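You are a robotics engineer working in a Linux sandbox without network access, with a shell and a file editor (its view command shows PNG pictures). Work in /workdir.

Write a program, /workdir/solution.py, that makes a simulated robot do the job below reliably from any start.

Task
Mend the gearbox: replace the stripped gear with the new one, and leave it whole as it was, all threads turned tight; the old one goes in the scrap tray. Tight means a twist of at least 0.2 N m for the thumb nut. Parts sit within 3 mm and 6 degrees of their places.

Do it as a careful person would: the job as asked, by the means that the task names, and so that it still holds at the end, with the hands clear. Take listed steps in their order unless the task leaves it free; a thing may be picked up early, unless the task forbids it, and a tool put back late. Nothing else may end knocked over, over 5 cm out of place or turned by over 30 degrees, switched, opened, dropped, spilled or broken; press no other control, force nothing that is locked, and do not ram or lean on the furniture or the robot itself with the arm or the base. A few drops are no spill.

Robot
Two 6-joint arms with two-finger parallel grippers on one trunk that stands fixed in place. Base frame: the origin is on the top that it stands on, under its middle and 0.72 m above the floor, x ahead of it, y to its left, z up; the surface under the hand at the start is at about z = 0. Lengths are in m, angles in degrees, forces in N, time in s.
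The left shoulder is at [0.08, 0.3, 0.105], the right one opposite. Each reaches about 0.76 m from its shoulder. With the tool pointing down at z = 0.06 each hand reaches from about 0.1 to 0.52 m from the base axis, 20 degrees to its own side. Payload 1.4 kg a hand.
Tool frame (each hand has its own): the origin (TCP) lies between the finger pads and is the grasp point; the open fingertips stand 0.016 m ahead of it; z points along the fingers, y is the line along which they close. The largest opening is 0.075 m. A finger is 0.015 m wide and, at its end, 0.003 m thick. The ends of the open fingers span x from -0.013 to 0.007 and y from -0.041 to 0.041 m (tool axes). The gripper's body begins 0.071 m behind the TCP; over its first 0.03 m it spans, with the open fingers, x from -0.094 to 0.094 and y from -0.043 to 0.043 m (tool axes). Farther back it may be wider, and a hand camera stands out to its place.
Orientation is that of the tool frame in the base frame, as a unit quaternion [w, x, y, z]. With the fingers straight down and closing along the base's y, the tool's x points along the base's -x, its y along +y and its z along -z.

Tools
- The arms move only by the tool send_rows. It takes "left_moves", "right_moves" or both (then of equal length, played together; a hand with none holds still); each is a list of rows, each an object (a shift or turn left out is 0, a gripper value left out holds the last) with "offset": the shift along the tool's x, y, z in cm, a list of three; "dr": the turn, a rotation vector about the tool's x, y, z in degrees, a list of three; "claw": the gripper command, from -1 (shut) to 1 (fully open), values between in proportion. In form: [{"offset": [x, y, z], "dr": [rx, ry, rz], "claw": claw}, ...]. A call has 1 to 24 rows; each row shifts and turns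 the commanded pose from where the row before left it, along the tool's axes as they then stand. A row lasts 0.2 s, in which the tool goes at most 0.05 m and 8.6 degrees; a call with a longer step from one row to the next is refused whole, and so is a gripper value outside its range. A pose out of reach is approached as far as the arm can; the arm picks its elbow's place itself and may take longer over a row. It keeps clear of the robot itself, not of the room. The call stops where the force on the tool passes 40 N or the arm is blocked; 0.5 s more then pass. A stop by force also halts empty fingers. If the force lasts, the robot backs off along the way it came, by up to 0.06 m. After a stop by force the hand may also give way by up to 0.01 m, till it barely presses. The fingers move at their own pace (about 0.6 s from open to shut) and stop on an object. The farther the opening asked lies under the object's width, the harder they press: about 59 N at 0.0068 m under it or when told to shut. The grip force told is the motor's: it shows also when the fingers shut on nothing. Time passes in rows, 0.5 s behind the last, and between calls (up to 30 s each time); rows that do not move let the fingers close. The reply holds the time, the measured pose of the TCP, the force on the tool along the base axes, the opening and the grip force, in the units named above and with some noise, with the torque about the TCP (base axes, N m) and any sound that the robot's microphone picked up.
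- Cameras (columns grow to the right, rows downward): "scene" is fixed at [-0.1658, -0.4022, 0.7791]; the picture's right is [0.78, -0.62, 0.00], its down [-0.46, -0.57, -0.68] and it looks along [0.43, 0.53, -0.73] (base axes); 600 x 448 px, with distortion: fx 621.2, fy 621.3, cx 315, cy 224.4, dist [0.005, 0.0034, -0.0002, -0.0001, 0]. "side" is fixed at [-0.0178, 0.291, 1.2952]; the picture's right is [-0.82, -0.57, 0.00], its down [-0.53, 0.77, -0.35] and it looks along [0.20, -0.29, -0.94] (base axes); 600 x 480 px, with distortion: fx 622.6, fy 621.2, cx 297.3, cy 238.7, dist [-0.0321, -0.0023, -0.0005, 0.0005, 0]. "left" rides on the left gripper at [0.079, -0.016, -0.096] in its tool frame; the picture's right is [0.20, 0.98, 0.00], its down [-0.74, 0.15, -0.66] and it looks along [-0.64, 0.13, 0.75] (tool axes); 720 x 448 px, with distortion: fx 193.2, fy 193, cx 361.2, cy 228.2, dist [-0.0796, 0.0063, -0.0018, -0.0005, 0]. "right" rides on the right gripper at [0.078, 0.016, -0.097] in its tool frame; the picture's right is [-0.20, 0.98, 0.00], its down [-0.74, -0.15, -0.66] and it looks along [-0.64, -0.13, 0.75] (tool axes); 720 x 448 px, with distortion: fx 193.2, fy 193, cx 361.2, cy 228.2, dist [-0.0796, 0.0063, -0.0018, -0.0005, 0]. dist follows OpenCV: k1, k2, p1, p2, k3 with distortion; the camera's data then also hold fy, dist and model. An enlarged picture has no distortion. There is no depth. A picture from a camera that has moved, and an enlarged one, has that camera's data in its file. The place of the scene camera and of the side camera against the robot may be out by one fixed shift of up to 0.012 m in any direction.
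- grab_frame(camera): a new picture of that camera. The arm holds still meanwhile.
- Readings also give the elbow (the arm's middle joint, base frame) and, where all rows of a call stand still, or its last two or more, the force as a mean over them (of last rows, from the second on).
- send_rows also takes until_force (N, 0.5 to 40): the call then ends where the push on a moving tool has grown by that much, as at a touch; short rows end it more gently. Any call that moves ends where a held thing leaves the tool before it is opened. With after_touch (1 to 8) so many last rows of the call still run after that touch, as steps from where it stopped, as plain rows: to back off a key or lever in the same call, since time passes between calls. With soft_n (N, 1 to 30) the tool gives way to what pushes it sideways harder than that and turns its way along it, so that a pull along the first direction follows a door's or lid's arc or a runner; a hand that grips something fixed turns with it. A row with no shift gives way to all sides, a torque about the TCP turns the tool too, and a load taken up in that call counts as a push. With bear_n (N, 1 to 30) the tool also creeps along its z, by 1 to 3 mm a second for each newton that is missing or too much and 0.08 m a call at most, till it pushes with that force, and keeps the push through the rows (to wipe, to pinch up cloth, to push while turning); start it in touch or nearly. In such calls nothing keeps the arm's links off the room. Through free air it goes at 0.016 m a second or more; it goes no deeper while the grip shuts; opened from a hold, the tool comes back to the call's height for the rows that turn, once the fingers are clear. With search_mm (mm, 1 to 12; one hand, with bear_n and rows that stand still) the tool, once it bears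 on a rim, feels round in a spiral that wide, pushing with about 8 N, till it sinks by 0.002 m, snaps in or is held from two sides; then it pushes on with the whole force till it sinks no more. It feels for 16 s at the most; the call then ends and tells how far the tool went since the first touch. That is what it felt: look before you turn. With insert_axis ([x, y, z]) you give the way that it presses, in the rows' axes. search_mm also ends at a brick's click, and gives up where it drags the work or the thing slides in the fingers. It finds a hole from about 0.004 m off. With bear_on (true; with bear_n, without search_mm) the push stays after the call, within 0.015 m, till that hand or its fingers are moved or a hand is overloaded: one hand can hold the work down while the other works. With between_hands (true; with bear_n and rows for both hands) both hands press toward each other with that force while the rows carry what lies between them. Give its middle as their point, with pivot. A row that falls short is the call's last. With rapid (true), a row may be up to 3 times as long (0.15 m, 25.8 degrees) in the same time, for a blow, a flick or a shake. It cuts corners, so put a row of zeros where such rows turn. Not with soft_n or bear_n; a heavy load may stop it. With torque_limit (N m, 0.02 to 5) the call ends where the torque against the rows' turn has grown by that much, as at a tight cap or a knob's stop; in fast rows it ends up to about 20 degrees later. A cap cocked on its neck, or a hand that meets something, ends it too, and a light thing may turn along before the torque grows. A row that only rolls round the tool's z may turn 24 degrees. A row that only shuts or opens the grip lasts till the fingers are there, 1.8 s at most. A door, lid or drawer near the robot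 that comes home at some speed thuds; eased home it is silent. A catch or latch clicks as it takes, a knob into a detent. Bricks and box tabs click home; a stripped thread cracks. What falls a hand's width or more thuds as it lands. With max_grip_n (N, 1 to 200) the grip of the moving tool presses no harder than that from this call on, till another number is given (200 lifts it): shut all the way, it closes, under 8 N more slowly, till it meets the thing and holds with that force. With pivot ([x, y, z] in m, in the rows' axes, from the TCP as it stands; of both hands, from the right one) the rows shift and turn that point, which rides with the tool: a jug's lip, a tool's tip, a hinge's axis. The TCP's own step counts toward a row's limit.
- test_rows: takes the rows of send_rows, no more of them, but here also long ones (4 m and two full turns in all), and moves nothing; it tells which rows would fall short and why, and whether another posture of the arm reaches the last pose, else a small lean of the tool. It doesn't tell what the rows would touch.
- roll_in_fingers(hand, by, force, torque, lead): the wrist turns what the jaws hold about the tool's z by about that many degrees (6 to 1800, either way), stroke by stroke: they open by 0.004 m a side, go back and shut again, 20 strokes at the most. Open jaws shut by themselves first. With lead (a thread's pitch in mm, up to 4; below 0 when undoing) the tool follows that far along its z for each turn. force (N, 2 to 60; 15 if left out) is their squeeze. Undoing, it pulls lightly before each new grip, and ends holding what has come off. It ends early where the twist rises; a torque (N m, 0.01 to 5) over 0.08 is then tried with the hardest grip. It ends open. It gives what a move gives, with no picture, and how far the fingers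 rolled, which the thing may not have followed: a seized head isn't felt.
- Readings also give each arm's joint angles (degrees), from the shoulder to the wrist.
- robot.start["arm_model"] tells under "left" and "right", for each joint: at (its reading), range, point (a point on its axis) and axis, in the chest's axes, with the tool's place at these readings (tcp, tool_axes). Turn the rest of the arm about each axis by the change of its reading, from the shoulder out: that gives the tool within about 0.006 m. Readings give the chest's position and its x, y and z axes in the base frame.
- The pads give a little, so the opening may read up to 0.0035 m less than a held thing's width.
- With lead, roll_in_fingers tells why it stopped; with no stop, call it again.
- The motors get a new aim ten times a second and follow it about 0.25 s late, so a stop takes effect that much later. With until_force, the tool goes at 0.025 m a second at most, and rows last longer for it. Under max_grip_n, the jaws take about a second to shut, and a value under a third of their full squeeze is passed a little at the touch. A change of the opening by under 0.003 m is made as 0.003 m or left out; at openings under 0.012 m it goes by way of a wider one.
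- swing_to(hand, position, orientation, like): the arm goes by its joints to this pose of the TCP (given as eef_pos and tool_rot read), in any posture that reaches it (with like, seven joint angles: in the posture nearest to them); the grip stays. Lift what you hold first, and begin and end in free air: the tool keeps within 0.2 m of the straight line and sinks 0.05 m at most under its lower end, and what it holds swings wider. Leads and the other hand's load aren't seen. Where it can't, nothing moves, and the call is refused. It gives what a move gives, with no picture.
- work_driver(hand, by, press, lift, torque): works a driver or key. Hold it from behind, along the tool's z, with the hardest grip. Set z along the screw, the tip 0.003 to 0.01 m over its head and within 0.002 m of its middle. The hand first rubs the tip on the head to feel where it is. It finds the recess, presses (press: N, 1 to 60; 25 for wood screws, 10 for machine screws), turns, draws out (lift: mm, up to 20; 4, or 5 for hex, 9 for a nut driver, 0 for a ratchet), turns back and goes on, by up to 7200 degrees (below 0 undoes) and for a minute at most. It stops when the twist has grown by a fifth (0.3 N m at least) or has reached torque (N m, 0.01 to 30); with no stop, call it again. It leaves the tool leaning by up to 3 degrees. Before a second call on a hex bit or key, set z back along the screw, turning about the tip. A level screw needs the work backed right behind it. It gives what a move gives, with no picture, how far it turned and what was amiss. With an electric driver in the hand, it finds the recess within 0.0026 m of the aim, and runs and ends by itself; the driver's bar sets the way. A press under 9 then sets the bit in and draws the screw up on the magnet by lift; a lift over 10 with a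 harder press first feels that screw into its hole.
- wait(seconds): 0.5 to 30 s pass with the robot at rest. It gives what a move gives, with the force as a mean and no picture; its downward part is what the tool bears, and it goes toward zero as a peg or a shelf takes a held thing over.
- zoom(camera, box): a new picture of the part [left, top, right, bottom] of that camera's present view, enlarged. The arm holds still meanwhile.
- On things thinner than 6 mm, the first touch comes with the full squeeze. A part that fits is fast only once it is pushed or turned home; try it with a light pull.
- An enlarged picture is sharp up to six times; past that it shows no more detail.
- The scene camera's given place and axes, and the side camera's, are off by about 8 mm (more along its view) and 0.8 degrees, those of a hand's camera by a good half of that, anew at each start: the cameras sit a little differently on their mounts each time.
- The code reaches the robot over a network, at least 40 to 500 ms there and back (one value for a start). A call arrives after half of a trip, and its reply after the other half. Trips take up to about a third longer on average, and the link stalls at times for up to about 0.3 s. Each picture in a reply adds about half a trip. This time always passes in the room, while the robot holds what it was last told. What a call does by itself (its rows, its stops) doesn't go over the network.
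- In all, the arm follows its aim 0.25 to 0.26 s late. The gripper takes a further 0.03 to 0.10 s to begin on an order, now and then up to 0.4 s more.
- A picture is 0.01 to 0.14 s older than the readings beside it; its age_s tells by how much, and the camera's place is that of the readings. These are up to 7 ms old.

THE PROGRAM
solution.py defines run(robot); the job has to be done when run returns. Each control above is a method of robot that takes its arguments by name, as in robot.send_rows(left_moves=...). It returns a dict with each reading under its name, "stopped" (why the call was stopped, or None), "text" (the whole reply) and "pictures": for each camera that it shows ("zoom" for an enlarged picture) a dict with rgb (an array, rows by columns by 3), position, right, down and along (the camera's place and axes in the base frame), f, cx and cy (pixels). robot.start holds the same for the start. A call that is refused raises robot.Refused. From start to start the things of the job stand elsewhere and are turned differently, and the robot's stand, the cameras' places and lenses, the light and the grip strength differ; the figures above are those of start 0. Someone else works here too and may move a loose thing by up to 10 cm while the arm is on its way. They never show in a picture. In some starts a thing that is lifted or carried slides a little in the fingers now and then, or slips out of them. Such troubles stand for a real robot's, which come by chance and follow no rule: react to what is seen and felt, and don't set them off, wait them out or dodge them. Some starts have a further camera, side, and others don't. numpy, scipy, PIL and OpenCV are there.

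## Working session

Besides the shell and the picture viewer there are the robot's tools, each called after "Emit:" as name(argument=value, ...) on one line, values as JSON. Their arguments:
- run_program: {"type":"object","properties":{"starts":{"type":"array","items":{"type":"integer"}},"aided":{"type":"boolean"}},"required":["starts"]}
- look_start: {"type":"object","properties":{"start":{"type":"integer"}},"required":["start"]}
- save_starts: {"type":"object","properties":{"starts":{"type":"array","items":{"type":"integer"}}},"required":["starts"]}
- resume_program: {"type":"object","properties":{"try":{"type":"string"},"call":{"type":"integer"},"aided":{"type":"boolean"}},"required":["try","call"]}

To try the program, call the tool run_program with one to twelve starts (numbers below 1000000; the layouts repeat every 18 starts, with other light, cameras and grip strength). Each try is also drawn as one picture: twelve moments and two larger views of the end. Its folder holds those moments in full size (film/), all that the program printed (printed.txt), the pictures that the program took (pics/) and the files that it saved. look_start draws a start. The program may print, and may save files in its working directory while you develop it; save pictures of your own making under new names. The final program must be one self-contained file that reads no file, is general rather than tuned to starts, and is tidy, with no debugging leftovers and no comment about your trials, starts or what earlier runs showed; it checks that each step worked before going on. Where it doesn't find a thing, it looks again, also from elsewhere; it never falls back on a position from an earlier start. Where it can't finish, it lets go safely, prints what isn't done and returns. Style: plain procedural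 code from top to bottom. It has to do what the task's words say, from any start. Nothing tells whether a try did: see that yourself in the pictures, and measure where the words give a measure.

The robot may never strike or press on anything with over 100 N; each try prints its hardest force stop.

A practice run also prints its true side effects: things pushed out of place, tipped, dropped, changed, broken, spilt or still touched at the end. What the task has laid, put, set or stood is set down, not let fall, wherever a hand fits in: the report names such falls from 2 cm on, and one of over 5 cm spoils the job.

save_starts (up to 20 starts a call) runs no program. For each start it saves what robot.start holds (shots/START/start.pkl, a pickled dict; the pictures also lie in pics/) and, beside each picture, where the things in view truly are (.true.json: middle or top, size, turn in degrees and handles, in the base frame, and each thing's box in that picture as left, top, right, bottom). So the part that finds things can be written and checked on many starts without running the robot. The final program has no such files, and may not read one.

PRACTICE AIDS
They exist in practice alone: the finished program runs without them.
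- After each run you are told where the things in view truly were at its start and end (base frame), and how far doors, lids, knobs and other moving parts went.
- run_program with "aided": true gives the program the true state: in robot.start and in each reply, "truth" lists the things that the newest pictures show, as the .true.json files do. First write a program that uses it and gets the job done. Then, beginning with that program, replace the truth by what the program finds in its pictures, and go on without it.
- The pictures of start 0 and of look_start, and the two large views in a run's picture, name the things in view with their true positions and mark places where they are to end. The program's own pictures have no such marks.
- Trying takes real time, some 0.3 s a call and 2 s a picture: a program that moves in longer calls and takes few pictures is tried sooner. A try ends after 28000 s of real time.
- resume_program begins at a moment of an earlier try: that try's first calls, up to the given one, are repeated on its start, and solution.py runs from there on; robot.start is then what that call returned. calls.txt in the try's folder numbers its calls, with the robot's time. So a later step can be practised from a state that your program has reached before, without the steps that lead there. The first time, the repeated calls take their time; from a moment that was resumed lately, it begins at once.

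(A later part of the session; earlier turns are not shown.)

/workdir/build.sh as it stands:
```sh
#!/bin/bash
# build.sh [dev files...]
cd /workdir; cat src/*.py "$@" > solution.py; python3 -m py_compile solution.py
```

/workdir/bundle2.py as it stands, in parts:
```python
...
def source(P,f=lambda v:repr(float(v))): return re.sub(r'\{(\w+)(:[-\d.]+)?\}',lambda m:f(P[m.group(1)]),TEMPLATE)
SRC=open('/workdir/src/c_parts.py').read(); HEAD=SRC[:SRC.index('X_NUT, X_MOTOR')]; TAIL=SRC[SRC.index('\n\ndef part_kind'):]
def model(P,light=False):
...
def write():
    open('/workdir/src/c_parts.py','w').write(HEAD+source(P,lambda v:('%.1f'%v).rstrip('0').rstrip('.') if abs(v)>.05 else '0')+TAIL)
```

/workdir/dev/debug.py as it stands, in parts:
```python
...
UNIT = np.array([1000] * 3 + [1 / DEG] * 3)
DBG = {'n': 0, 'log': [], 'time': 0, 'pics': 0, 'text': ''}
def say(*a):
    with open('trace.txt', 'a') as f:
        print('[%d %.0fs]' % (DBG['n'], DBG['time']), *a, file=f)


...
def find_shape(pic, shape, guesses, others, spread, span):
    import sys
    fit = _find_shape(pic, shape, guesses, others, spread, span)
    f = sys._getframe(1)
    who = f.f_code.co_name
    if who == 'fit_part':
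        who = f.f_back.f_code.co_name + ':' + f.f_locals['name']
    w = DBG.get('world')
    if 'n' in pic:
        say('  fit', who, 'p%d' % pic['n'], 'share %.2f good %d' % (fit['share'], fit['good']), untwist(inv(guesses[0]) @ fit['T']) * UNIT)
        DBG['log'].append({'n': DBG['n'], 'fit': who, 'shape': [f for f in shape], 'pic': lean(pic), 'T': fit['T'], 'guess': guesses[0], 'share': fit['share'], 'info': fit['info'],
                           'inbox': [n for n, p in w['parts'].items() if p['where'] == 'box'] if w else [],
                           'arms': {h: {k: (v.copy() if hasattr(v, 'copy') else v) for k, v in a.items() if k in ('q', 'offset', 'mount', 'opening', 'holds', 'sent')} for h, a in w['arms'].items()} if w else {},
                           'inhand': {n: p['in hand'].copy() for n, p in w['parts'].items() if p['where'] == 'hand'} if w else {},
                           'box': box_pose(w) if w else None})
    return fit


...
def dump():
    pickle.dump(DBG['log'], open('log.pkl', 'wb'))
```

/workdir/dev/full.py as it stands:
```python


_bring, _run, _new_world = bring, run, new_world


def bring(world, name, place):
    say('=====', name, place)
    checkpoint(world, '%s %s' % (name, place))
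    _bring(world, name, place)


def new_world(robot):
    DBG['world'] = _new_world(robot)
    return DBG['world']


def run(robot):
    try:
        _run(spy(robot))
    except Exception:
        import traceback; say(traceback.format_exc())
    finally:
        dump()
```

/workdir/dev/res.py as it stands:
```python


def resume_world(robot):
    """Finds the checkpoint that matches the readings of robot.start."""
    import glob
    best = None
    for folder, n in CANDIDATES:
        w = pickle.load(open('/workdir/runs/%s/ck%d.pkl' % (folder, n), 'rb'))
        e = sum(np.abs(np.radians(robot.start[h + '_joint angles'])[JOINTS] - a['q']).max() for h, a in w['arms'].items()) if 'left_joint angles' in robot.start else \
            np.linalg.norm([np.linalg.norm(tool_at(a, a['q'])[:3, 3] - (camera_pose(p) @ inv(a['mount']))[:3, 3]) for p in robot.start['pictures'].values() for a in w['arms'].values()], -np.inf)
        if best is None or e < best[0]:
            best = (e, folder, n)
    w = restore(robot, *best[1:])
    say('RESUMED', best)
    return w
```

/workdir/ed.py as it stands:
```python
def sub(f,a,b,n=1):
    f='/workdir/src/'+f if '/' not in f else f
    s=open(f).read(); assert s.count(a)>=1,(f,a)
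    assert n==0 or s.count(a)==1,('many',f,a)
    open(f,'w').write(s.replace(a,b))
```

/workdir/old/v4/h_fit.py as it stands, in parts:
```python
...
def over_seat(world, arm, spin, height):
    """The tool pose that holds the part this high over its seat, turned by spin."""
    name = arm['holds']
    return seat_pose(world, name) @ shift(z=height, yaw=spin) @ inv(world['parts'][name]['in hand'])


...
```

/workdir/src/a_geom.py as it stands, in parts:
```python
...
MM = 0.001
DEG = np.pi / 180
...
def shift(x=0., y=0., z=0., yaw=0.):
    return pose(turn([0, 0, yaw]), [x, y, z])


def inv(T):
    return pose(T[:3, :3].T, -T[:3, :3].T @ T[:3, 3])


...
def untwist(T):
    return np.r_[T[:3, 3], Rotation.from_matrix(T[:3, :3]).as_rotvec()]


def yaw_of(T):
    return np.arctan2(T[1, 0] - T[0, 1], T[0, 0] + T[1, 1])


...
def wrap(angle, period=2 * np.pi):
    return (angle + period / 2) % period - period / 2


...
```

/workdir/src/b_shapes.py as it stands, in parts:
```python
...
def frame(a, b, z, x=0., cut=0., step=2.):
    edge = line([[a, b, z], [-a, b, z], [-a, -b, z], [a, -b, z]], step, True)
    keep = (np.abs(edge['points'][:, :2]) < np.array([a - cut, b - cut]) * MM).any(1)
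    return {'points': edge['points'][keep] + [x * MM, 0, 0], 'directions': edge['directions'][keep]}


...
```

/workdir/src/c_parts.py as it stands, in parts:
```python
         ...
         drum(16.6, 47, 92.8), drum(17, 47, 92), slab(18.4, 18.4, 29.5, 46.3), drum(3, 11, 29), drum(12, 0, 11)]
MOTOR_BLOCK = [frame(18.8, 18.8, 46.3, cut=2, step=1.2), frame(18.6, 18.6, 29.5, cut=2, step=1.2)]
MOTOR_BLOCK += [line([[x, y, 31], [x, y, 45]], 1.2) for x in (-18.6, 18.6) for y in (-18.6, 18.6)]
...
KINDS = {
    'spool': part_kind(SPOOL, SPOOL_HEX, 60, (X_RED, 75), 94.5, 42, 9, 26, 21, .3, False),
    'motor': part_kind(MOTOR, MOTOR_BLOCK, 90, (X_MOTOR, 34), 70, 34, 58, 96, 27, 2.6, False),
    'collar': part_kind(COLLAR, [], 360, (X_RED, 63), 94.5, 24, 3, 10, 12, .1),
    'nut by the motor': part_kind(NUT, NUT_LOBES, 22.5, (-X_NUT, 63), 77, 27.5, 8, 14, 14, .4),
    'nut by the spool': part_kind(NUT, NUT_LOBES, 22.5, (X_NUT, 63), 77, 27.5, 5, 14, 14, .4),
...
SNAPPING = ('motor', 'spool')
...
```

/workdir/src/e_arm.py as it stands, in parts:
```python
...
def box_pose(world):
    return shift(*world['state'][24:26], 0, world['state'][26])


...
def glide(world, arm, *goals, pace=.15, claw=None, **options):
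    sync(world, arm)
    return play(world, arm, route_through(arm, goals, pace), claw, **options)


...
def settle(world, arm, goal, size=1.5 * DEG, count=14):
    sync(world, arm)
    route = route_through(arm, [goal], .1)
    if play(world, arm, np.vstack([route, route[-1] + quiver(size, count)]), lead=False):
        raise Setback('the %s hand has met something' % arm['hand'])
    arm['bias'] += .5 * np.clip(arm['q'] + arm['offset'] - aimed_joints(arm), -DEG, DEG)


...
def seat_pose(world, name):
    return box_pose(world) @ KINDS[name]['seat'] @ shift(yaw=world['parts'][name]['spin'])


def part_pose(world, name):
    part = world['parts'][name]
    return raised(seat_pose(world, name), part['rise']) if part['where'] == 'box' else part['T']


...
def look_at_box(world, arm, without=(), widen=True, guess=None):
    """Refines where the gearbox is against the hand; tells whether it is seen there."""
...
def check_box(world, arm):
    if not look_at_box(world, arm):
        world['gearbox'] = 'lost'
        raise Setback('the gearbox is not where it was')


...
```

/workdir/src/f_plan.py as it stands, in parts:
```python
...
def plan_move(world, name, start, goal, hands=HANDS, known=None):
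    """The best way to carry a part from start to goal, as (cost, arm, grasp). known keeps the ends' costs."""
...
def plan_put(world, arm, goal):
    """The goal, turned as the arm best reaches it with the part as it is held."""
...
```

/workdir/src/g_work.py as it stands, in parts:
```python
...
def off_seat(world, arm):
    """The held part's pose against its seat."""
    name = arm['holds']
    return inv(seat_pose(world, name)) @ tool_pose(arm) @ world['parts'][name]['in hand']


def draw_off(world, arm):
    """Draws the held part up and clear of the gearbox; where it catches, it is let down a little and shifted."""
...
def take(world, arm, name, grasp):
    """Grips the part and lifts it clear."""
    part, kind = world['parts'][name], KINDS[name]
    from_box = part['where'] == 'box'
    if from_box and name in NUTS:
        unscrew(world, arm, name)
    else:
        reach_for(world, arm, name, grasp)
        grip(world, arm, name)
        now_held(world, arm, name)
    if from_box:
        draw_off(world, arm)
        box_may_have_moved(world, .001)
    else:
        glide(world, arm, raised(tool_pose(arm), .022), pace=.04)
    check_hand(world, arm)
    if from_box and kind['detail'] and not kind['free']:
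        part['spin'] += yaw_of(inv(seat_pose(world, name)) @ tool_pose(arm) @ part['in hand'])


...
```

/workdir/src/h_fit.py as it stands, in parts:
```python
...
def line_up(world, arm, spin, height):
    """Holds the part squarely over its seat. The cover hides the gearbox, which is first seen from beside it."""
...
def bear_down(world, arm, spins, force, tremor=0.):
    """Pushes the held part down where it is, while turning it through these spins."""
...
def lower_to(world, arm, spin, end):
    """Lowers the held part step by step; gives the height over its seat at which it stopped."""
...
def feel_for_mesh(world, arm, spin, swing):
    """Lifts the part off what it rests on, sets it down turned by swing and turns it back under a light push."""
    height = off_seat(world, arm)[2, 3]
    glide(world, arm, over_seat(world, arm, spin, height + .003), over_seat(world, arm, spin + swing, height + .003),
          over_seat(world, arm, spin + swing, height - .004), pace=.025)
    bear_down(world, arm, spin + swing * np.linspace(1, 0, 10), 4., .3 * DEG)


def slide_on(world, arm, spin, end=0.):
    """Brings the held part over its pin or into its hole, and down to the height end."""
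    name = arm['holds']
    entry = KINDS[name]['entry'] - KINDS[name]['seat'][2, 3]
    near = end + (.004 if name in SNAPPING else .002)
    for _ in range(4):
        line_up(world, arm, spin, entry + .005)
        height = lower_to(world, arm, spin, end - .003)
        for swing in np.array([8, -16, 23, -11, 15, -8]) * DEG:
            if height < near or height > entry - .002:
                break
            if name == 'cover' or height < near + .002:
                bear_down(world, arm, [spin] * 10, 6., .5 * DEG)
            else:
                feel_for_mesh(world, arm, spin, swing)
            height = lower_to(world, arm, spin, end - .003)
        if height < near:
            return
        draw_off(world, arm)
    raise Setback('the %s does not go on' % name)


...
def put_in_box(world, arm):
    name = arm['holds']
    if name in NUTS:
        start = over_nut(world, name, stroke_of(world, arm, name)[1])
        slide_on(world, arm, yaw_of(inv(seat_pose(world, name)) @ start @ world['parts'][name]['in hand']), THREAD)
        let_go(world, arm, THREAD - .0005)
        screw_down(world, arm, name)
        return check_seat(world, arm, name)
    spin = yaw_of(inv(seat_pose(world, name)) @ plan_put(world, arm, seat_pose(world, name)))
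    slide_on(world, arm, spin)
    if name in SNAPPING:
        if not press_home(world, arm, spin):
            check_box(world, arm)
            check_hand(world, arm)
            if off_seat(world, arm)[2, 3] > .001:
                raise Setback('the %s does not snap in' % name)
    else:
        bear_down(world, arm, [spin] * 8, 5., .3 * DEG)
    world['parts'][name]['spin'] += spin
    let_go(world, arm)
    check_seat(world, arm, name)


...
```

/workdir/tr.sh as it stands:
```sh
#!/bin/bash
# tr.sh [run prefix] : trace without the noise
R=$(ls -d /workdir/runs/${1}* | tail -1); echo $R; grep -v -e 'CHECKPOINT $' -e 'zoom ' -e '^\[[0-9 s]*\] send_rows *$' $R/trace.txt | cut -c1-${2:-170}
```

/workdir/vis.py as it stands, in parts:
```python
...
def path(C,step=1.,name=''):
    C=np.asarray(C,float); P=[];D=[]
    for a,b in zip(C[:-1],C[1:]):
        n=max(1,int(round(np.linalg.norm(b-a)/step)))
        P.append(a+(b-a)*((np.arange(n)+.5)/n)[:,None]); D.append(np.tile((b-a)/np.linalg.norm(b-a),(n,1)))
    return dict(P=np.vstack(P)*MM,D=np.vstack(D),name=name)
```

View /workdir/v/m.png

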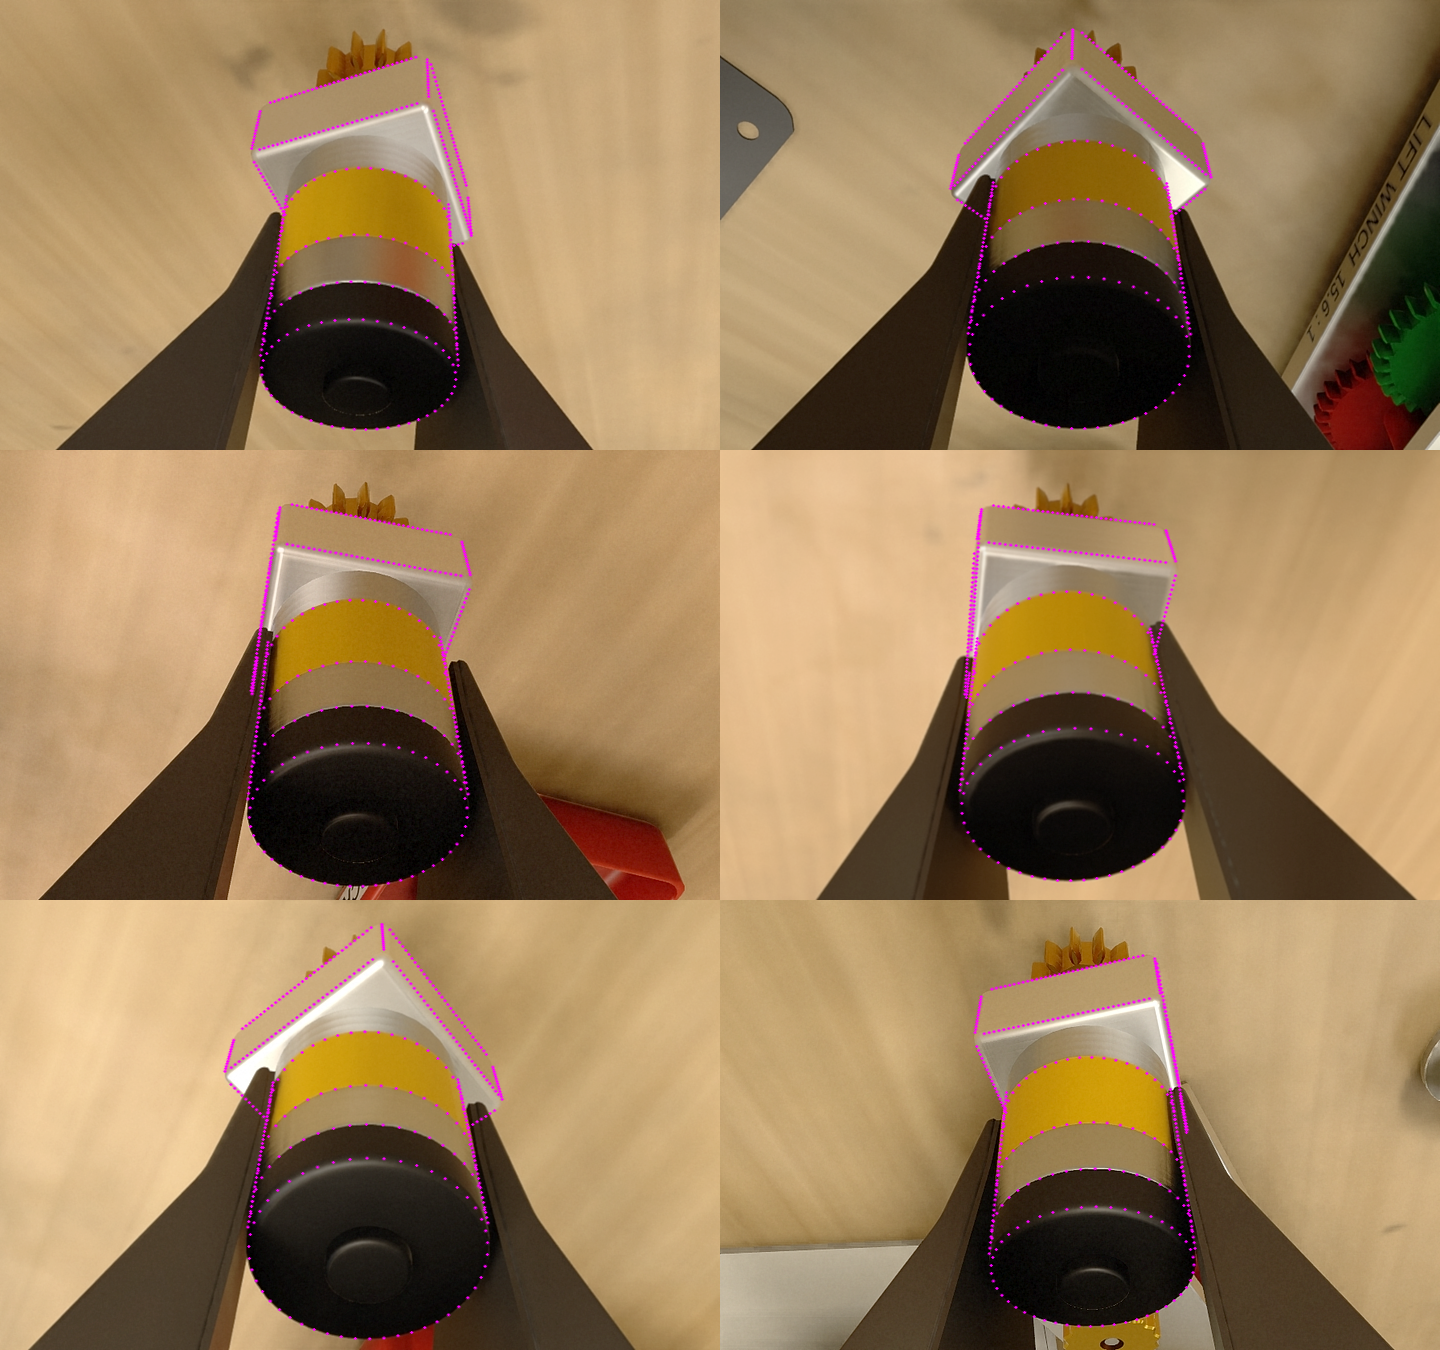

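```bash
cd /workdir
python3 - <<'E'
import sys; sys.path.insert(0,'/workdir')
from ed import sub
sub('g_work.py',"""    if from_box and kind['detail'] and not kind['free']:
""","""    if from_box and name == 'spool':
""")
s=open('/workdir/dev/debug.py').read()
s=s.replace("""    if who == 'fit_part':
        who = f.f_back.f_code.co_name + ':' + f.f_locals['name']
""","""    if who in ('fit_part', '<listcomp>') and (who == 'fit_part' or f.f_back.f_code.co_name == 'fit_part') or DBG.get('quiet'):
        return fit
    note_fit(who, pic, shape, fit, guesses)
    return fit


_fit_part = fit_part


def fit_part(pic, name, guess, *a, **k):
    import sys
    fit = _fit_part(pic, name, guess, *a, **k)
    f = sys._getframe(1)
    f = f.f_back if f.f_code.co_name == '<listcomp>' else f
    if not DBG.get('quiet'):
        note_fit(f.f_code.co_name + ':' + name, pic, KINDS[name]['body'] + KINDS[name]['detail'], fit, [guess])
    return fit


def note_fit(who, pic, shape, fit, guesses):
""")
s=s.replace("""'box': box_pose(w) if w else None})
    return fit
""","""'box': box_pose(w) if w else None})
""")
open('/workdir/dev/debug.py','w').write(s)
E
cat > dev/r2.py <<'E'

CANDIDATES = [('032_start72', 929)]


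def run(robot):
    try:
        world = resume_world(robot)
        world['parts']['motor']['spin'] = 0
        for a in world['arms'].values(): a['bias'] *= 0
        cost, arm, grasp = plan_move(world, 'motor', part_pose(world, 'motor'), seat_pose(world, 'motor'))
        take(world, arm, 'motor', grasp)
        spin = yaw_of(inv(seat_pose(world, 'motor')) @ plan_put(world, arm, seat_pose(world, 'motor')))
        line_up(world, arm, spin, .041)
        lower_to(world, arm, spin, .013)
        rng = np.random.default_rng(1)
        for k in range(36):
            e = rng.uniform(-1, 1, 3) * [1.5, 1.5, 3] * (k > 3)
            T = lambda h: seat_pose(world, 'motor') @ shift(e[0] * MM, e[1] * MM, h, spin + e[2] * DEG) @ inv(world['parts']['motor']['in hand'])
            glide(world, arm, T(.012), pace=.03)
            settle(world, arm, T(.012), DEG, 10)
            look_at_box(world, arm, widen=False)
            before = untwist(shift(yaw=-spin) @ off_seat(world, arm)) * UNIT
            glide(world, arm, T(0.001), pace=.015)
            after = untwist(shift(yaw=-spin) @ off_seat(world, arm)) * UNIT
            say('TRIAL', e, before, after, 'IN' if after[2] < 5 else '')
    except Exception:
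        import traceback; say(traceback.format_exc())
    finally:
        dump()
E
./build.sh dev/debug.py dev/full.py dev/res.py dev/r2.py
```

```text
(no output)
```

Emit:
resume_program(try="032_start72", call=929, aided=true)

```text
start 72: the program ran to its end; ended at 1744 s after 175 calls; force stops 0; side effects: winch motor is still touched; picture: runs/034_start72/film.png
truly, at the start (base frame, m): gearbox base middle [0.399, -0.011, 0.038], turned -88.0 degrees; output gear middle [0.401, -0.071, 0.054], turned -88.0 degrees; spacer middle [0.398, 0.014, 0.019], turned -88.0 degrees; gear middle [0.239, -0.177, 0.016], turned -100.0 degrees; blue gear middle [0.398, 0.014, 0.04], turned -88.0 degrees; pillar middle [0.395, 0.101, 0.035], turned -88.0 degrees; pillar middle [0.402, -0.123, 0.035], turned -88.0 degrees; gearbox cover middle [0.399, -0.011, 0.063], turned -88.0 degrees; shaft collar middle [0.401, -0.071, 0.068], turned -88.0 degrees; thumb nut middle [0.395, 0.101, 0.07], turned -88.0 degrees; thumb nut middle [0.402, -0.123, 0.07], turned -88.0 degrees; winch motor middle [0.396, 0.056, 0.082], turned -88.0 degrees; spool middle [0.401, -0.071, 0.088], turned -88.0 degrees; stripped gear middle [0.399, -0.029, 0.03], turned -88.0 degrees; scrap tray top [0.239, 0.153, 0.004], turned 137.0 degrees; scrap tray middle [0.239, 0.153, 0.015], turned 137.0 degrees
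truly, at the end (base frame, m): gearbox base middle [0.401, -0.012, 0.038], turned -90.0 degrees; output gear middle [0.401, -0.072, 0.054], turned -87.0 degrees; spacer middle [0.401, 0.013, 0.019], turned -89.0 degrees; gear middle [0.401, -0.029, 0.03], turned 139.0 degrees; blue gear middle [0.401, 0.013, 0.04], turned -89.0 degrees; pillar middle [0.4, 0.1, 0.035], turned -90.0 degrees; pillar middle [0.401, -0.124, 0.035], turned -89.0 degrees; gearbox cover middle [0.4, -0.011, 0.063], turned -90.0 degrees; shaft collar middle [0.401, -0.071, 0.068], turned -89.0 degrees; thumb nut middle [0.4, 0.1, 0.07], turned 43.0 degrees; thumb nut middle [0.402, -0.124, 0.07], turned 110.0 degrees; winch motor middle [0.4, 0.055, 0.088], turned -92.0 degrees; spool middle [0.284, -0.072, 0.013], turned 22.0 degrees; stripped gear middle [0.238, 0.146, 0.02], turned 69.0 degrees; scrap tray top [0.239, 0.153, 0.004], turned 137.0 degrees; scrap tray middle [0.239, 0.153, 0.015], turned 137.0 degrees
```

```bash
cd /workdir; ./tr.sh 034 | grep -v '  fit look_at_box' | cut -c1-150 | tail -n +8
```

```text
[937 1477s] reach motor 0.053 [ 0.56 -0.27  2.2  -0.24  0.11 -0.11]
[939 1480s]   fit look_at_part:motor p939 share 0.62 good 216 [-0.12  0.06 -0.07  0.57  0.26  1.43]
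[939 1480s] reach motor 0 [-2.26  1.24  0.4   0.07 -0.05 -0.02]
[943 1484s]   fit look_in_hand:motor p943 share 0.45 good 117 [ 0.27 -0.33  0.26 -0.11 -1.11 -1.84]
[943 1484s]   fit look_in_hand:motor p943 share 0.46 good 117 [ 0.31 -0.33  0.25 -0.11 -1.13 -1.85]
[943 1484s]   fit look_in_hand:motor p943 share 0.35 good 87 [-0.52 -1.34  0.84 -0.01 -0.49  1.12]
[943 1484s]   fit look_in_hand:motor p943 share 0.29 good 71 [ 2.    1.6  -1.09 -3.56  0.09 -1.21]
[943 1484s]   fit look_in_hand:motor p943 share 0.45 good 117 [-0.11 -1.03  4.15 -0.11 -1.14 -1.84]
[943 1484s]   fit look_in_hand:motor p943 share 0.34 good 83 [-0.2   1.96 -1.06  0.74 -0.58  1.17]
[943 1484s]   fit look_in_hand:motor p943 share 0.27 good 67 [ 1.54  3.17  2.77  0.19 -0.26 -0.58]
[944 1486s] travel 15.249840135896008 [401.83  54.8  176.43]
[946 1491s]   fit look_in_hand:motor p946 share 0.58 good 151 [-0.76  0.08  0.09  0.13  0.52  1.98]
[946 1491s]   fit look_in_hand:motor p946 share 0.58 good 151 [-0.77  0.08  0.09  0.13  0.52  1.97]
[946 1491s]   fit look_in_hand:motor p946 share 0.32 good 83 [-2.16  0.67  0.43  1.1   0.97  0.34]
[946 1491s]   fit look_in_hand:motor p946 share 0.33 good 82 [ 2.97  2.91  0.85 -0.71 -1.81  1.44]
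[946 1491s]   fit look_in_hand:motor p946 share 0.58 good 151 [-1.1  -0.65  4.    0.13  0.53  1.97]
[946 1491s]   fit look_in_hand:motor p946 share 0.29 good 75 [-3.23  0.54  1.51  1.16  1.88  1.11]
[946 1491s]   fit look_in_hand:motor p946 share 0.35 good 94 [ 3.36  3.5   2.58 -0.36 -2.57  1.4 ]
[947 1491s] line up motor [ 1.54 -1.36 44.    0.58  0.47  3.37]
[949 1500s] line up motor [ 0.36 -2.63 38.7  -0.26  0.23 -0.  ]
[951 1504s] line up motor [ 1.26  0.05 43.77  0.29 -0.1  -0.34]
[953 1508s] line up motor [-0.76  0.39 41.66  0.05  0.07  0.16]
[955 1513s] line up motor [ 0.55 -0.87 39.13 -0.1  -0.05 -0.06]
[957 1517s] line up motor [-0.34  1.96 39.87  0.29  0.22  0.28]
[958 1519s] lower 29.87072665310111 [-0.67  0.22 26.57 -0.01  0.15 -0.15] [-3.1  1.7 -4.7]
[959 1521s] lower 16.565200344914093 [-0.19  0.35 13.17 -0.25  0.27 -0.2 ] [ 3.3 -2.1 -0.8]
[960 1522s] lower 13.0 [-0.97  0.2  11.11 -0.24  0.29 -0.13] [ 5.1 -3.2  0.6]
[964 1528s] TRIAL [ 0.  0. -0.] [-0.68  0.42 10.16 -0.18  0.18 -0.1 ] [ 0.65  0.73  1.56  0.06 -0.02 -0.11] IN
[968 1534s] TRIAL [ 0. -0. -0.] [-0.38  0.09 12.5   0.14  0.11  0.03] [-0.94  0.85  1.54  0.09  0.1   0.19] IN
[972 1540s] TRIAL [ 0. -0.  0.] [-0.26 -1.02 12.19 -0.08  0.06 -0.11] [-0.16  1.19  2.79  0.22  0.1  -0.02] IN
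[976 1546s] TRIAL [-0.  0.  0.] [-0.57  0.91 11.62  0.2   0.08 -0.2 ] [ 0.13  0.62  1.22  0.14 -0.07  0.07] IN
[980 1552s] TRIAL [-0.51  0.87 -1.18] [-0.56  0.81 14.82  0.34 -0.08 -0.98] [-0.2   1.44  6.29  0.26 -0.13 -1.14] 
[984 1558s] TRIAL [-0.14 -1.1  -0.58] [-1.07 -0.43  9.82 -0.13  0.03 -0.4 ] [ 0.58 -0.09  1.02  0.06  0.01 -0.6 ] IN
[988 1564s] TRIAL [-0.89 -0.71  1.5 ] [-1.44 -0.85 10.7  -0.16  0.22  1.33] [ 0.97  0.41  5.48  0.34 -0.25  1.42] 
[992 1571s] TRIAL [-0.66 -0.04  2.88] [ 0.04  0.88 10.93  0.18  0.15  2.87] [-0.54  1.39  5.69  0.51 -0.24  2.88] 
[996 1577s] TRIAL [1.38 0.67 0.25] [ 1.13  0.94 13.85  0.23 -0.17  0.14] [1.19 0.64 5.83 0.11 0.03 0.15] 
[1000 1583s] TRIAL [-0.67 -1.02  2.82] [-0.49 -1.37 10.68 -0.18  0.17  2.6 ] [-0.74 -0.14  7.01  0.44 -0.21  2.9 ] 
[1004 1589s] TRIAL [ 0.05 -1.15  0.74] [-2.14 -2.28 10.74 -0.22  0.37  0.97] [ 0.93 -0.35  2.07  0.2   0.02  0.6 ] IN
[1008 1596s] TRIAL [0.83 0.34 2.5 ] [ 0.48  1.68 13.52  0.26 -0.15  2.67] [ 2.34  2.31  8.02  0.78 -0.53  2.5 ] 
[1012 1602s] TRIAL [-1.38  0.09 -0.24] [-1.    0.13 13.81  0.05 -0.   -0.46] [-0.69  1.34  0.94  0.1  -0.17 -0.25] IN
[1016 1608s] TRIAL [-1.31  0.42  2.12] [-1.3   0.28 11.58  0.17  0.01  2.06] [-0.71  1.74  6.2   0.31 -0.19  2.13] 
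[1020 1614s] TRIAL [ 0.28 -0.72  2.04] [-0.25  0.35 12.38  0.16  0.19  2.19] [ 0.48 -0.05  5.54  0.31 -0.08  1.69] 
[1024 1620s] TRIAL [0.03 0.03 1.52] [ 0.89  1.78 12.56  0.21 -0.12  1.5 ] [ 0.41  0.48  1.24 -0.1   0.07  1.56] IN
[1028 1626s] TRIAL [-1.06  0.96  1.1 ] [-1.69  1.75 11.28  0.07  0.07  1.08] [-1.21  1.18  7.01  0.27 -0.07  0.99] 
[1032 1633s] TRIAL [ 0.86 -0.93  1.81] [-1.14 -2.06 10.94 -0.18  0.16  1.89] [ 0.89  0.17  5.67  0.39 -0.1   1.78] 
[1036 1639s] TRIAL [-0.93 -1.26  2.13] [-0.92 -0.46 12.99  0.25 -0.02  2.19] [-1.3  -0.16  6.61  0.35 -0.23  2.29] 
[1040 1645s] TRIAL [ 1.08  1.13 -0.17] [ 1.7   1.56 12.1   0.09  0.17 -0.07] [ 1.06  2.99  6.85  0.65 -0.35 -0.28] 
[1044 1651s] TRIAL [-0.68 -1.48  0.87] [-1.21 -3.27 10.71 -0.34  0.18  0.46] [-0.25  0.83  1.9   0.43 -0.03  1.08] IN
[1048 1657s] TRIAL [ 0.66  1.01 -1.31] [ 0.61  1.2  13.02  0.27 -0.11 -1.34] [ 0.14  1.06  5.95  0.23 -0.13 -1.17] 
[1052 1664s] TRIAL [-0.85  0.42  1.83] [ 0.56  1.92 12.86  0.3  -0.13  1.89] [ 0.19  0.85  5.59  0.37 -0.3   1.88] 
[1056 1670s] TRIAL [ 1.39 -1.05 -0.11] [ 1.08  0.55 12.47  0.2  -0.09  0.16] [ 1.46 -0.65  1.04  0.18  0.07 -0.22] IN
[1060 1676s] TRIAL [ 1.18 -0.23  0.54] [ 1.02 -0.2  12.65  0.17  0.08  0.23] [ 0.3   0.4   5.39  0.44 -0.19  0.6 ] 
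[1064 1682s] TRIAL [-1.43  0.52  2.51] [-2.77 -0.41 10.72 -0.32  0.18  2.53] [-0.16  1.4   6.67  0.55 -0.26  2.32] 
[1068 1688s] TRIAL [0.98 1.16 0.96] [-0.27  1.61 13.76  0.19  0.17  1.08] [ 1.88  3.42  7.52  0.71 -0.4   0.83] 
[1072 1694s] TRIAL [-0.76  0.81 -1.73] [ 0.13  1.32 10.11  0.05 -0.02 -1.71] [-0.79  1.68  5.84  0.06 -0.14 -1.56] 
[1076 1701s] TRIAL [ 0.99 -1.31  1.95] [-0.02 -0.53 13.83  0.24  0.08  1.93] [ 1.49  0.07  6.19  0.56 -0.17  1.82] 
[1080 1707s] TRIAL [-1.01 -0.37 -1.1 ] [-0.16  0.15 10.89 -0.04  0.07 -1.42] [-0.33  1.58  1.45  0.21 -0.07 -0.98] IN
[1084 1713s] TRIAL [ 0.57 -0.96 -0.62] [-0.11 -0.58 11.01  0.15  0.07 -0.61] [ 1.32  0.11  2.94  0.3   0.09 -0.66] IN
[1088 1720s] TRIAL [-1.48 -0.71 -0.47] [-2.23 -1.43 10.71 -0.09  0.26 -0.56] [-1.16  0.25  6.83  0.38 -0.17 -0.42] 
[1092 1726s] TRIAL [-1.18  0.4  -0.72] [-2.7   0.84 10.68 -0.27  0.2  -0.56] [-0.89  0.98  6.9   0.44 -0.18 -0.79] 
[1096 1732s] TRIAL [ 0.68  0.46 -0.41] [ 1.57  1.07 13.39  0.35 -0.08 -0.31] [ 0.61  0.6   5.12  0.38  0.1  -0.3 ] 
[1100 1738s] TRIAL [1.1  0.4  1.86] [ 1.15 -0.03 13.32  0.04 -0.04  1.7 ] [ 0.93  0.87  3.84  0.35 -0.03  1.73] IN
[1104 1744s] TRIAL [-0.47  0.13 -1.82] [ 0.15 -0.29 11.73  0.18 -0.1  -1.85] [-0.4   1.59  5.68  0.37 -0.14 -1.67] 
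```

```bash
cd /workdir; python3 - <<'E'
import sys; sys.path.insert(0,'/workdir')
from ed import sub
sub('c_parts.py',"frame(18.8, 18.8, 46.3, cut=2, step=1.2)","frame(18.8, 18.8, 46.3, cut=2, step=2.5)")
sub('h_fit.py','''def slide_on(world, arm, spin, end=0.):''','''def aim_anew(world, arm, spin):
    """Lifts the part just off what it rests on, and centres it there."""
    height = off_seat(world, arm)[2, 3] + .005
    glide(world, arm, over_seat(world, arm, spin, height), pace=.03)
    for _ in range(3):
        settle(world, arm, over_seat(world, arm, spin, height), DEG, 10)
        check_box(world, arm)
        if np.linalg.norm(off_seat(world, arm)[:2, 3]) < .001:
            return


def slide_on(world, arm, spin, end=0.):''')
sub('h_fit.py','''        for swing in np.array([8, -16, 23, -11, 15, -8]) * DEG:
            if height < near or height > entry - .002:
                break
            if name == 'cover' or height < near + .002:
                bear_down(world, arm, [spin] * 10, 6., .5 * DEG)
            else:
                feel_for_mesh(world, arm, spin, swing)
            height = lower_to(world, arm, spin, end - .003)
        if height < near:
            return
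''','''        turned, shaken = spin, False
        for swing, nudge in np.array([(8, 0), (-16, 1.5), (23, -1.5), (-11, 0), (15, 3), (-8, -3), (12, 0)]) * DEG:
            if height < near or height > entry - .002:
                break
            shaken = name == 'cover' or height < near + .0022 and not shaken
            if shaken:
                bear_down(world, arm, [turned] * 10, 6., .5 * DEG)
            elif name != 'motor' or height > .0078:
                feel_for_mesh(world, arm, spin, swing)
            if name == 'motor' and not shaken and off_seat(world, arm)[2, 3] > near:
                turned = spin + nudge
                aim_anew(world, arm, turned)
            height = lower_to(world, arm, turned, end - .003)
        if height < near:
            return turned
''')
sub('h_fit.py','''    slide_on(world, arm, spin)
    if name in SNAPPING''','''    if name == 'blue gear':
        spin -= wrap(spin + world['parts'][name]['spin'], 12 * DEG)
    spin = slide_on(world, arm, spin)
    if name in SNAPPING''')
sub('h_fit.py','''    world['parts'][name]['spin'] += spin
''','''    world['parts'][name]['spin'] += spin - wrap(spin, 90 * DEG) * (name == 'motor')
''')
E
cat > dev/r2.py <<'E'

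CANDIDATES = [('032_start72', 929)]


def run(robot):
    try:
        world = resume_world(robot)
        world['parts']['motor']['spin'] = 0
        for a in world['arms'].values(): a['bias'] *= 0
        cost, arm, grasp = plan_move(world, 'motor', part_pose(world, 'motor'), seat_pose(world, 'motor'))
        take(world, arm, 'motor', grasp)
        spin = yaw_of(inv(seat_pose(world, 'motor')) @ plan_put(world, arm, seat_pose(world, 'motor')))
        for a in (15, 9, -12, 20):
            slide_on(world, arm, spin)
            say('ROUND', a)
            glide(world, arm, over_seat(world, arm, spin, .011), pace=.03)
            glide(world, arm, over_seat(world, arm, spin + 4 * DEG, .011), over_seat(world, arm, spin + 4 * DEG, .004), pace=.03)
            bear_down(world, arm, spin + np.linspace(4, a + 2 * np.sign(a), 8) * DEG, 2.)
            glide(world, arm, over_seat(world, arm, spin + a * DEG, .016), pace=.03)
            look_at_box(world, arm)
            say('PHASE', [t['yaw'] for t in DBG['log'][-2]['reply']['truth'] if t['name'] in ('blue gear', 'gearbox base')] if 'reply' in DBG['log'][-2] else '')
            glide(world, arm, over_seat(world, arm, spin, .016), pace=.03)
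            draw_off(world, arm)
        put_in_box(world, arm)
    except Exception:
        import traceback; say(traceback.format_exc())
    finally:
        dump()
E
./build.sh dev/debug.py dev/full.py dev/res.py dev/r2.py
```

```text
(no output)
```

Emit:
resume_program(try="032_start72", call=929, aided=true)

```text
start 72: the program ran to its end; ended at 1666 s after 152 calls; force stops 0; side effects: none; picture: runs/035_start72/film.png
truly, at the start (base frame, m): gearbox base middle [0.399, -0.011, 0.038], turned -88.0 degrees; output gear middle [0.401, -0.071, 0.054], turned -88.0 degrees; spacer middle [0.398, 0.014, 0.019], turned -88.0 degrees; gear middle [0.239, -0.177, 0.016], turned -100.0 degrees; blue gear middle [0.398, 0.014, 0.04], turned -88.0 degrees; pillar middle [0.395, 0.101, 0.035], turned -88.0 degrees; pillar middle [0.402, -0.123, 0.035], turned -88.0 degrees; gearbox cover middle [0.399, -0.011, 0.063], turned -88.0 degrees; shaft collar middle [0.401, -0.071, 0.068], turned -88.0 degrees; thumb nut middle [0.395, 0.101, 0.07], turned -88.0 degrees; thumb nut middle [0.402, -0.123, 0.07], turned -88.0 degrees; winch motor middle [0.396, 0.056, 0.082], turned -88.0 degrees; spool middle [0.401, -0.071, 0.088], turned -88.0 degrees; stripped gear middle [0.399, -0.029, 0.03], turned -88.0 degrees; scrap tray top [0.239, 0.153, 0.004], turned 137.0 degrees; scrap tray middle [0.239, 0.153, 0.015], turned 137.0 degrees
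truly, at the end (base frame, m): gearbox base middle [0.401, -0.011, 0.038], turned -90.0 degrees; output gear middle [0.401, -0.072, 0.054], turned -87.0 degrees; spacer middle [0.401, 0.013, 0.019], turned -90.0 degrees; gear middle [0.401, -0.029, 0.03], turned 137.0 degrees; blue gear middle [0.401, 0.013, 0.04], turned -90.0 degrees; pillar middle [0.4, 0.101, 0.035], turned -90.0 degrees; pillar middle [0.401, -0.123, 0.035], turned -90.0 degrees; gearbox cover middle [0.4, -0.011, 0.063], turned -90.0 degrees; shaft collar middle [0.401, -0.071, 0.068], turned -89.0 degrees; thumb nut middle [0.4, 0.101, 0.07], turned 43.0 degrees; thumb nut middle [0.401, -0.123, 0.07], turned 110.0 degrees; winch motor middle [0.4, 0.056, 0.082], turned -90.0 degrees; spool middle [0.284, -0.072, 0.013], turned 22.0 degrees; stripped gear middle [0.238, 0.146, 0.02], turned 69.0 degrees; scrap tray top [0.239, 0.153, 0.004], turned 137.0 degrees; scrap tray middle [0.239, 0.153, 0.015], turned 137.0 degrees
```

```bash
cd /workdir; ./tr.sh 035 | grep -v -e '  fit ' -e 'line up' -e travel -e 'draw ' | cut -c1-110 | tail -n +5
```

```text
[939 1480s] reach motor 0 [-1.49  1.19 -1.11  0.12 -0.07  0.35]
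[954 1507s] lower 31.291133267212967 [ 0.01  0.43 26.88 -0.3   0.26 -0.02] [ 4.6 -3.5 -0.9]
[955 1508s] lower 16.8826442769107 [ 0.12  1.23 14.13 -0.18  0.26 -0.  ] [ 7.2 -5.3  0.2]
[956 1510s] lower 4.133944925043176 [ 0.46  0.85  1.66  0.11  0.01 -0.05] [ 4.6 -3.4  0. ]
[957 1511s] lower -3.0 [ 0.93  1.16  1.33  0.75 -0.46  0.01] [ 4.4 -3.2  2.4]
[957 1511s] ROUND 15
[960 1515s] bear 2.0 [-1.47  3.09  6.81  0.32  0.07 17.25] [-1.5  0.2 -0.1]
[962 1517s] PHASE [-90.0, -93.0]
[973 1530s] lower 28.76762946430294 [-1.22  0.17 27.5  -0.04 -0.02  0.05] [ 6.2 -4.7  1.4]
[974 1532s] lower 17.50031814409953 [-0.94  0.37 18.1   0.1  -0.   -0.  ] [ 6.4 -5.2  0.7]
[975 1533s] lower 8.098272264033586 [-0.34 -0.3   8.1  -0.09  0.11 -0.04] [ 4.1 -3.5  1.4]
[976 1534s] lower -1.9044143779407743 [-0.54  0.14  7.17  0.37 -0.24  0.03] [ 4.8 -1.7  3.9]
[980 1540s] lower 4.046941748262278 [-0.32  1.27  6.75  0.29 -0.04 -0.04] [ 5.7 -3.   0.5]
[981 1542s] lower -3.0 [-0.45  0.66  1.01  0.19 -0.03 -0.07] [-0.7 -0.3 -0.8]
[981 1542s] ROUND 9
[984 1546s] bear 2.0 [ 0.77 -0.31  7.47 -0.2  -0.34 11.05] [-4.6  3.2 -2.4]
[986 1548s] PHASE [-90.0, -90.0]
[990 1551s] CAUGHT motor [-1.36 -1.88  7.98]
[995 1556s] CAUGHT motor [-1.42 -1.28  7.98]
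[1000 1560s] CAUGHT motor [1.69 2.06 7.  ]
[1005 1565s] CAUGHT motor [-0.43  0.22  4.86]
[1017 1580s] lower 30.795300878192176 [-0.66 -0.02 26.33 -0.32  0.27  0.32] [ 6.9 -4.4  1.4]
[1018 1581s] lower 16.32772655671585 [-0.81  0.02 14.51 -0.16  0.2   0.41] [ 3.3 -3.  -0.8]
[1019 1582s] lower 4.514182743672402 [-0.76  0.77  2.56 -0.1   0.26  0.45] [ 3.6 -2.6 -0.6]
[1020 1583s] lower -3.0 [-0.85  1.07  0.41  0.46 -0.16  0.49] [ 2.9 -3.1  3.4]
[1020 1583s] ROUND -12
[1023 1588s] bear 2.0 [  1.61  -2.56   6.31  -0.57  -0.36 -14.06] [-3.9  1.8 -2.1]
[1025 1589s] PHASE [-90.0, -80.0]
[1029 1593s] CAUGHT motor [0.58 0.17 3.75]
[1039 1603s] lower 32.955625002430985 [-0.65 -0.28 29.92 -0.17  0.19 -0.07] [ 6.2 -5.2  1.3]
[1040 1604s] lower 19.92278882442792 [-1.    0.01 17.85 -0.15  0.19 -0.02] [ 4.3 -3.8 -1.4]
[1041 1606s] lower 7.846774447588517 [-0.21  0.61  4.37 -0.09  0.11 -0.04] [ 0.  -0.1 -2.1]
[1042 1607s] lower -3.0 [ 0.04  0.94  0.76  0.43 -0.37 -0.02] [ 3.8 -3.3  2.1]
[1042 1607s] ROUND 20
[1045 1612s] bear 2.0 [-1.41  5.08  6.25  1.04  0.17 21.98] [0.8 0.9 0.6]
[1047 1613s] PHASE [-90.0, -90.0]
[1066 1645s] lower 34.168651226615616 [-0.74 -0.49 31.16 -0.33  0.31 -0.  ] [ 4.2 -2.3 -0.5]
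[1067 1647s] lower 21.15610510628226 [-0.18  0.37 17.92 -0.32  0.3   0.01] [ 3.9 -2.6 -0.6]
[1068 1648s] lower 7.916806804365845 [ 0.14  1.35  6.18 -0.17  0.29  0.11] [ 3.6 -2.7 -0.5]
[1069 1650s] lower -3.0 [0.42 0.37 0.96 0.16 0.04 0.02] [ 3.3 -2.5  2.5]
[1070 1651s] bear 6.0 [-0.24 -0.07 -0.    0.01  0.27  0.01] [-2.2  0.6  3. ]
[1071 1653s] bear 10.0 [-1.08  0.4  -0.44 -0.04  0.33  0.04] [ 2.3 -2.  11.4]
[1072 1655s] bear 14.0 [-1.17 -0.08 -0.91 -0.2   0.42  0.03] [ 2.7 -2.4 14.9]
[1073 1657s] bear 18.0 [-1.82 -0.31 -1.69 -0.1   0.47  0.04] [-2.3  0.6 14.7]
[1074 1659s] send_rows  heard: snap
[1074 1659s] bear 22.0 [-1.67 -0.44 -3.12 -0.17  0.49  0.12] [ 0.7 -0.5 22.7]
[1075 1660s] bear 22.0 [ 0.19  0.8  -0.1   0.18 -0.15  0.13] [ 2.8 -3.4  2. ]
[1081 1665s] rise motor -0.0023717852857818578 0.7102917225020875
```

```bash
cd /workdir; ./tr.sh 035 | grep -e 'draw ' -e CAUGHT -e 'fit look_at_box' | awk -F'[][ ]' '$2>=986 && $2<=1010 || $2>=1025 && $2<=1035' | cut -c1-120
```

```text
[986 1548s]   fit look_at_box p986 share 0.77 good 744 [ 0.67  0.19  0.61 -0.06 -0.18 -0.17]
[988 1550s] draw motor 0.011 [ 1.16 -3.55 10.54 -1.26  0.44 -0.44] [ -7.1   5.2 -11.1]
[990 1551s]   fit look_at_box p990 share 0.77 good 739 [ 0.81 -0.91 -0.04  0.01  0.03 -0.32]
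[990 1551s] CAUGHT motor [-1.36 -1.88  7.98]
[992 1554s] draw motor 0.011 [-1.46 -1.98 11.01 -1.04  0.2  -0.24] [-5.1  2.8 -8.7]
[993 1555s] draw motor 0.011 [-1.32 -2.48 10.68 -1.37  0.56 -0.34] [ -8.4   2.8 -10.6]
[995 1556s]   fit look_at_box p995 share 0.78 good 741 [-1.84  1.92  0.04 -0.02 -0.07  0.34]
[995 1556s] CAUGHT motor [-1.42 -1.28  7.98]
[997 1558s] draw motor 0.011 [-3.68 -1.32 10.54 -1.09  0.24 -0.49] [-7.1  4.6 -9. ]
[998 1559s] draw motor 0.011 [-3.9  -1.08 10.91 -1.28  0.34 -0.44] [ -5.4   3.3 -11.1]
[1000 1560s]   fit look_at_box p1000 share 0.78 good 748 [ 0.24 -0.06  0.33  0.03 -0.04 -0.03]
[1000 1560s] CAUGHT motor [1.69 2.06 7.  ]
[1002 1563s] draw motor 0.011 [-1.02 -3.93 10.5  -1.08  0.26 -0.08] [-3.5  2.7 -7.1]
[1003 1564s] draw motor 0.011 [-1.01 -3.99 10.75 -1.25  0.38 -0.09] [-4.1  3.9 -9.9]
[1005 1565s]   fit look_at_box p1005 share 0.77 good 739 [ 1.67 -1.53  0.39  0.02 -0.02 -0.19]
[1005 1565s] CAUGHT motor [-0.43  0.22  4.86]
[1007 1568s] draw motor 0.011 [-0.11 -1.04 13.47 -0.6   0.06  0.04] [-6.4  4.8 -5.3]
[1008 1568s] draw motor 0.011 [ 0.99  0.2  24.94 -0.11 -0.31  0.02] [-3.1  3.6 -4.5]
[1009 1570s] draw motor 0.011 [ 0.43  0.18 36.6   0.   -0.27  0.04] [-3.3  3.5 -4.8]
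[1010 1571s] draw motor 0.011 [-0.39 -1.07 45.72 -0.15 -0.19  0.13] [-6.2  4.5 -6.7]
[1025 1589s]   fit look_at_box p1025 share 0.80 good 740 [ 0.33 -0.27  0.13 -0.09  0.05 -0.1 ]
[1027 1592s] draw motor 0.011 [-3.76 -1.77 10.6  -0.96  1.11  0.05] [ 1.3 -0.7 -5.8]
[1029 1593s]   fit look_at_box p1029 share 0.78 good 743 [-0.26  0.59  0.22 -0.1  -0.2   0.2 ]
[1029 1593s] CAUGHT motor [0.58 0.17 3.75]
[1031 1596s] draw motor 0.011 [-0.27 -0.45 12.14 -0.08  0.18  0.54] [-2.9  0.8 -4.3]
[1032 1597s] draw motor 0.011 [ 0.35 -0.07 23.17  0.23 -0.05  0.41] [-4.6  2.9 -4. ]
[1033 1598s] draw motor 0.011 [-0.44 -0.95 35.36  0.22 -0.04  0.43] [-3.1  2.  -4.3]
[1034 1599s] draw motor 0.011 [-0.08 -0.37 47.13  0.27 -0.08  0.44] [-4.4  2.8 -5.3]
```

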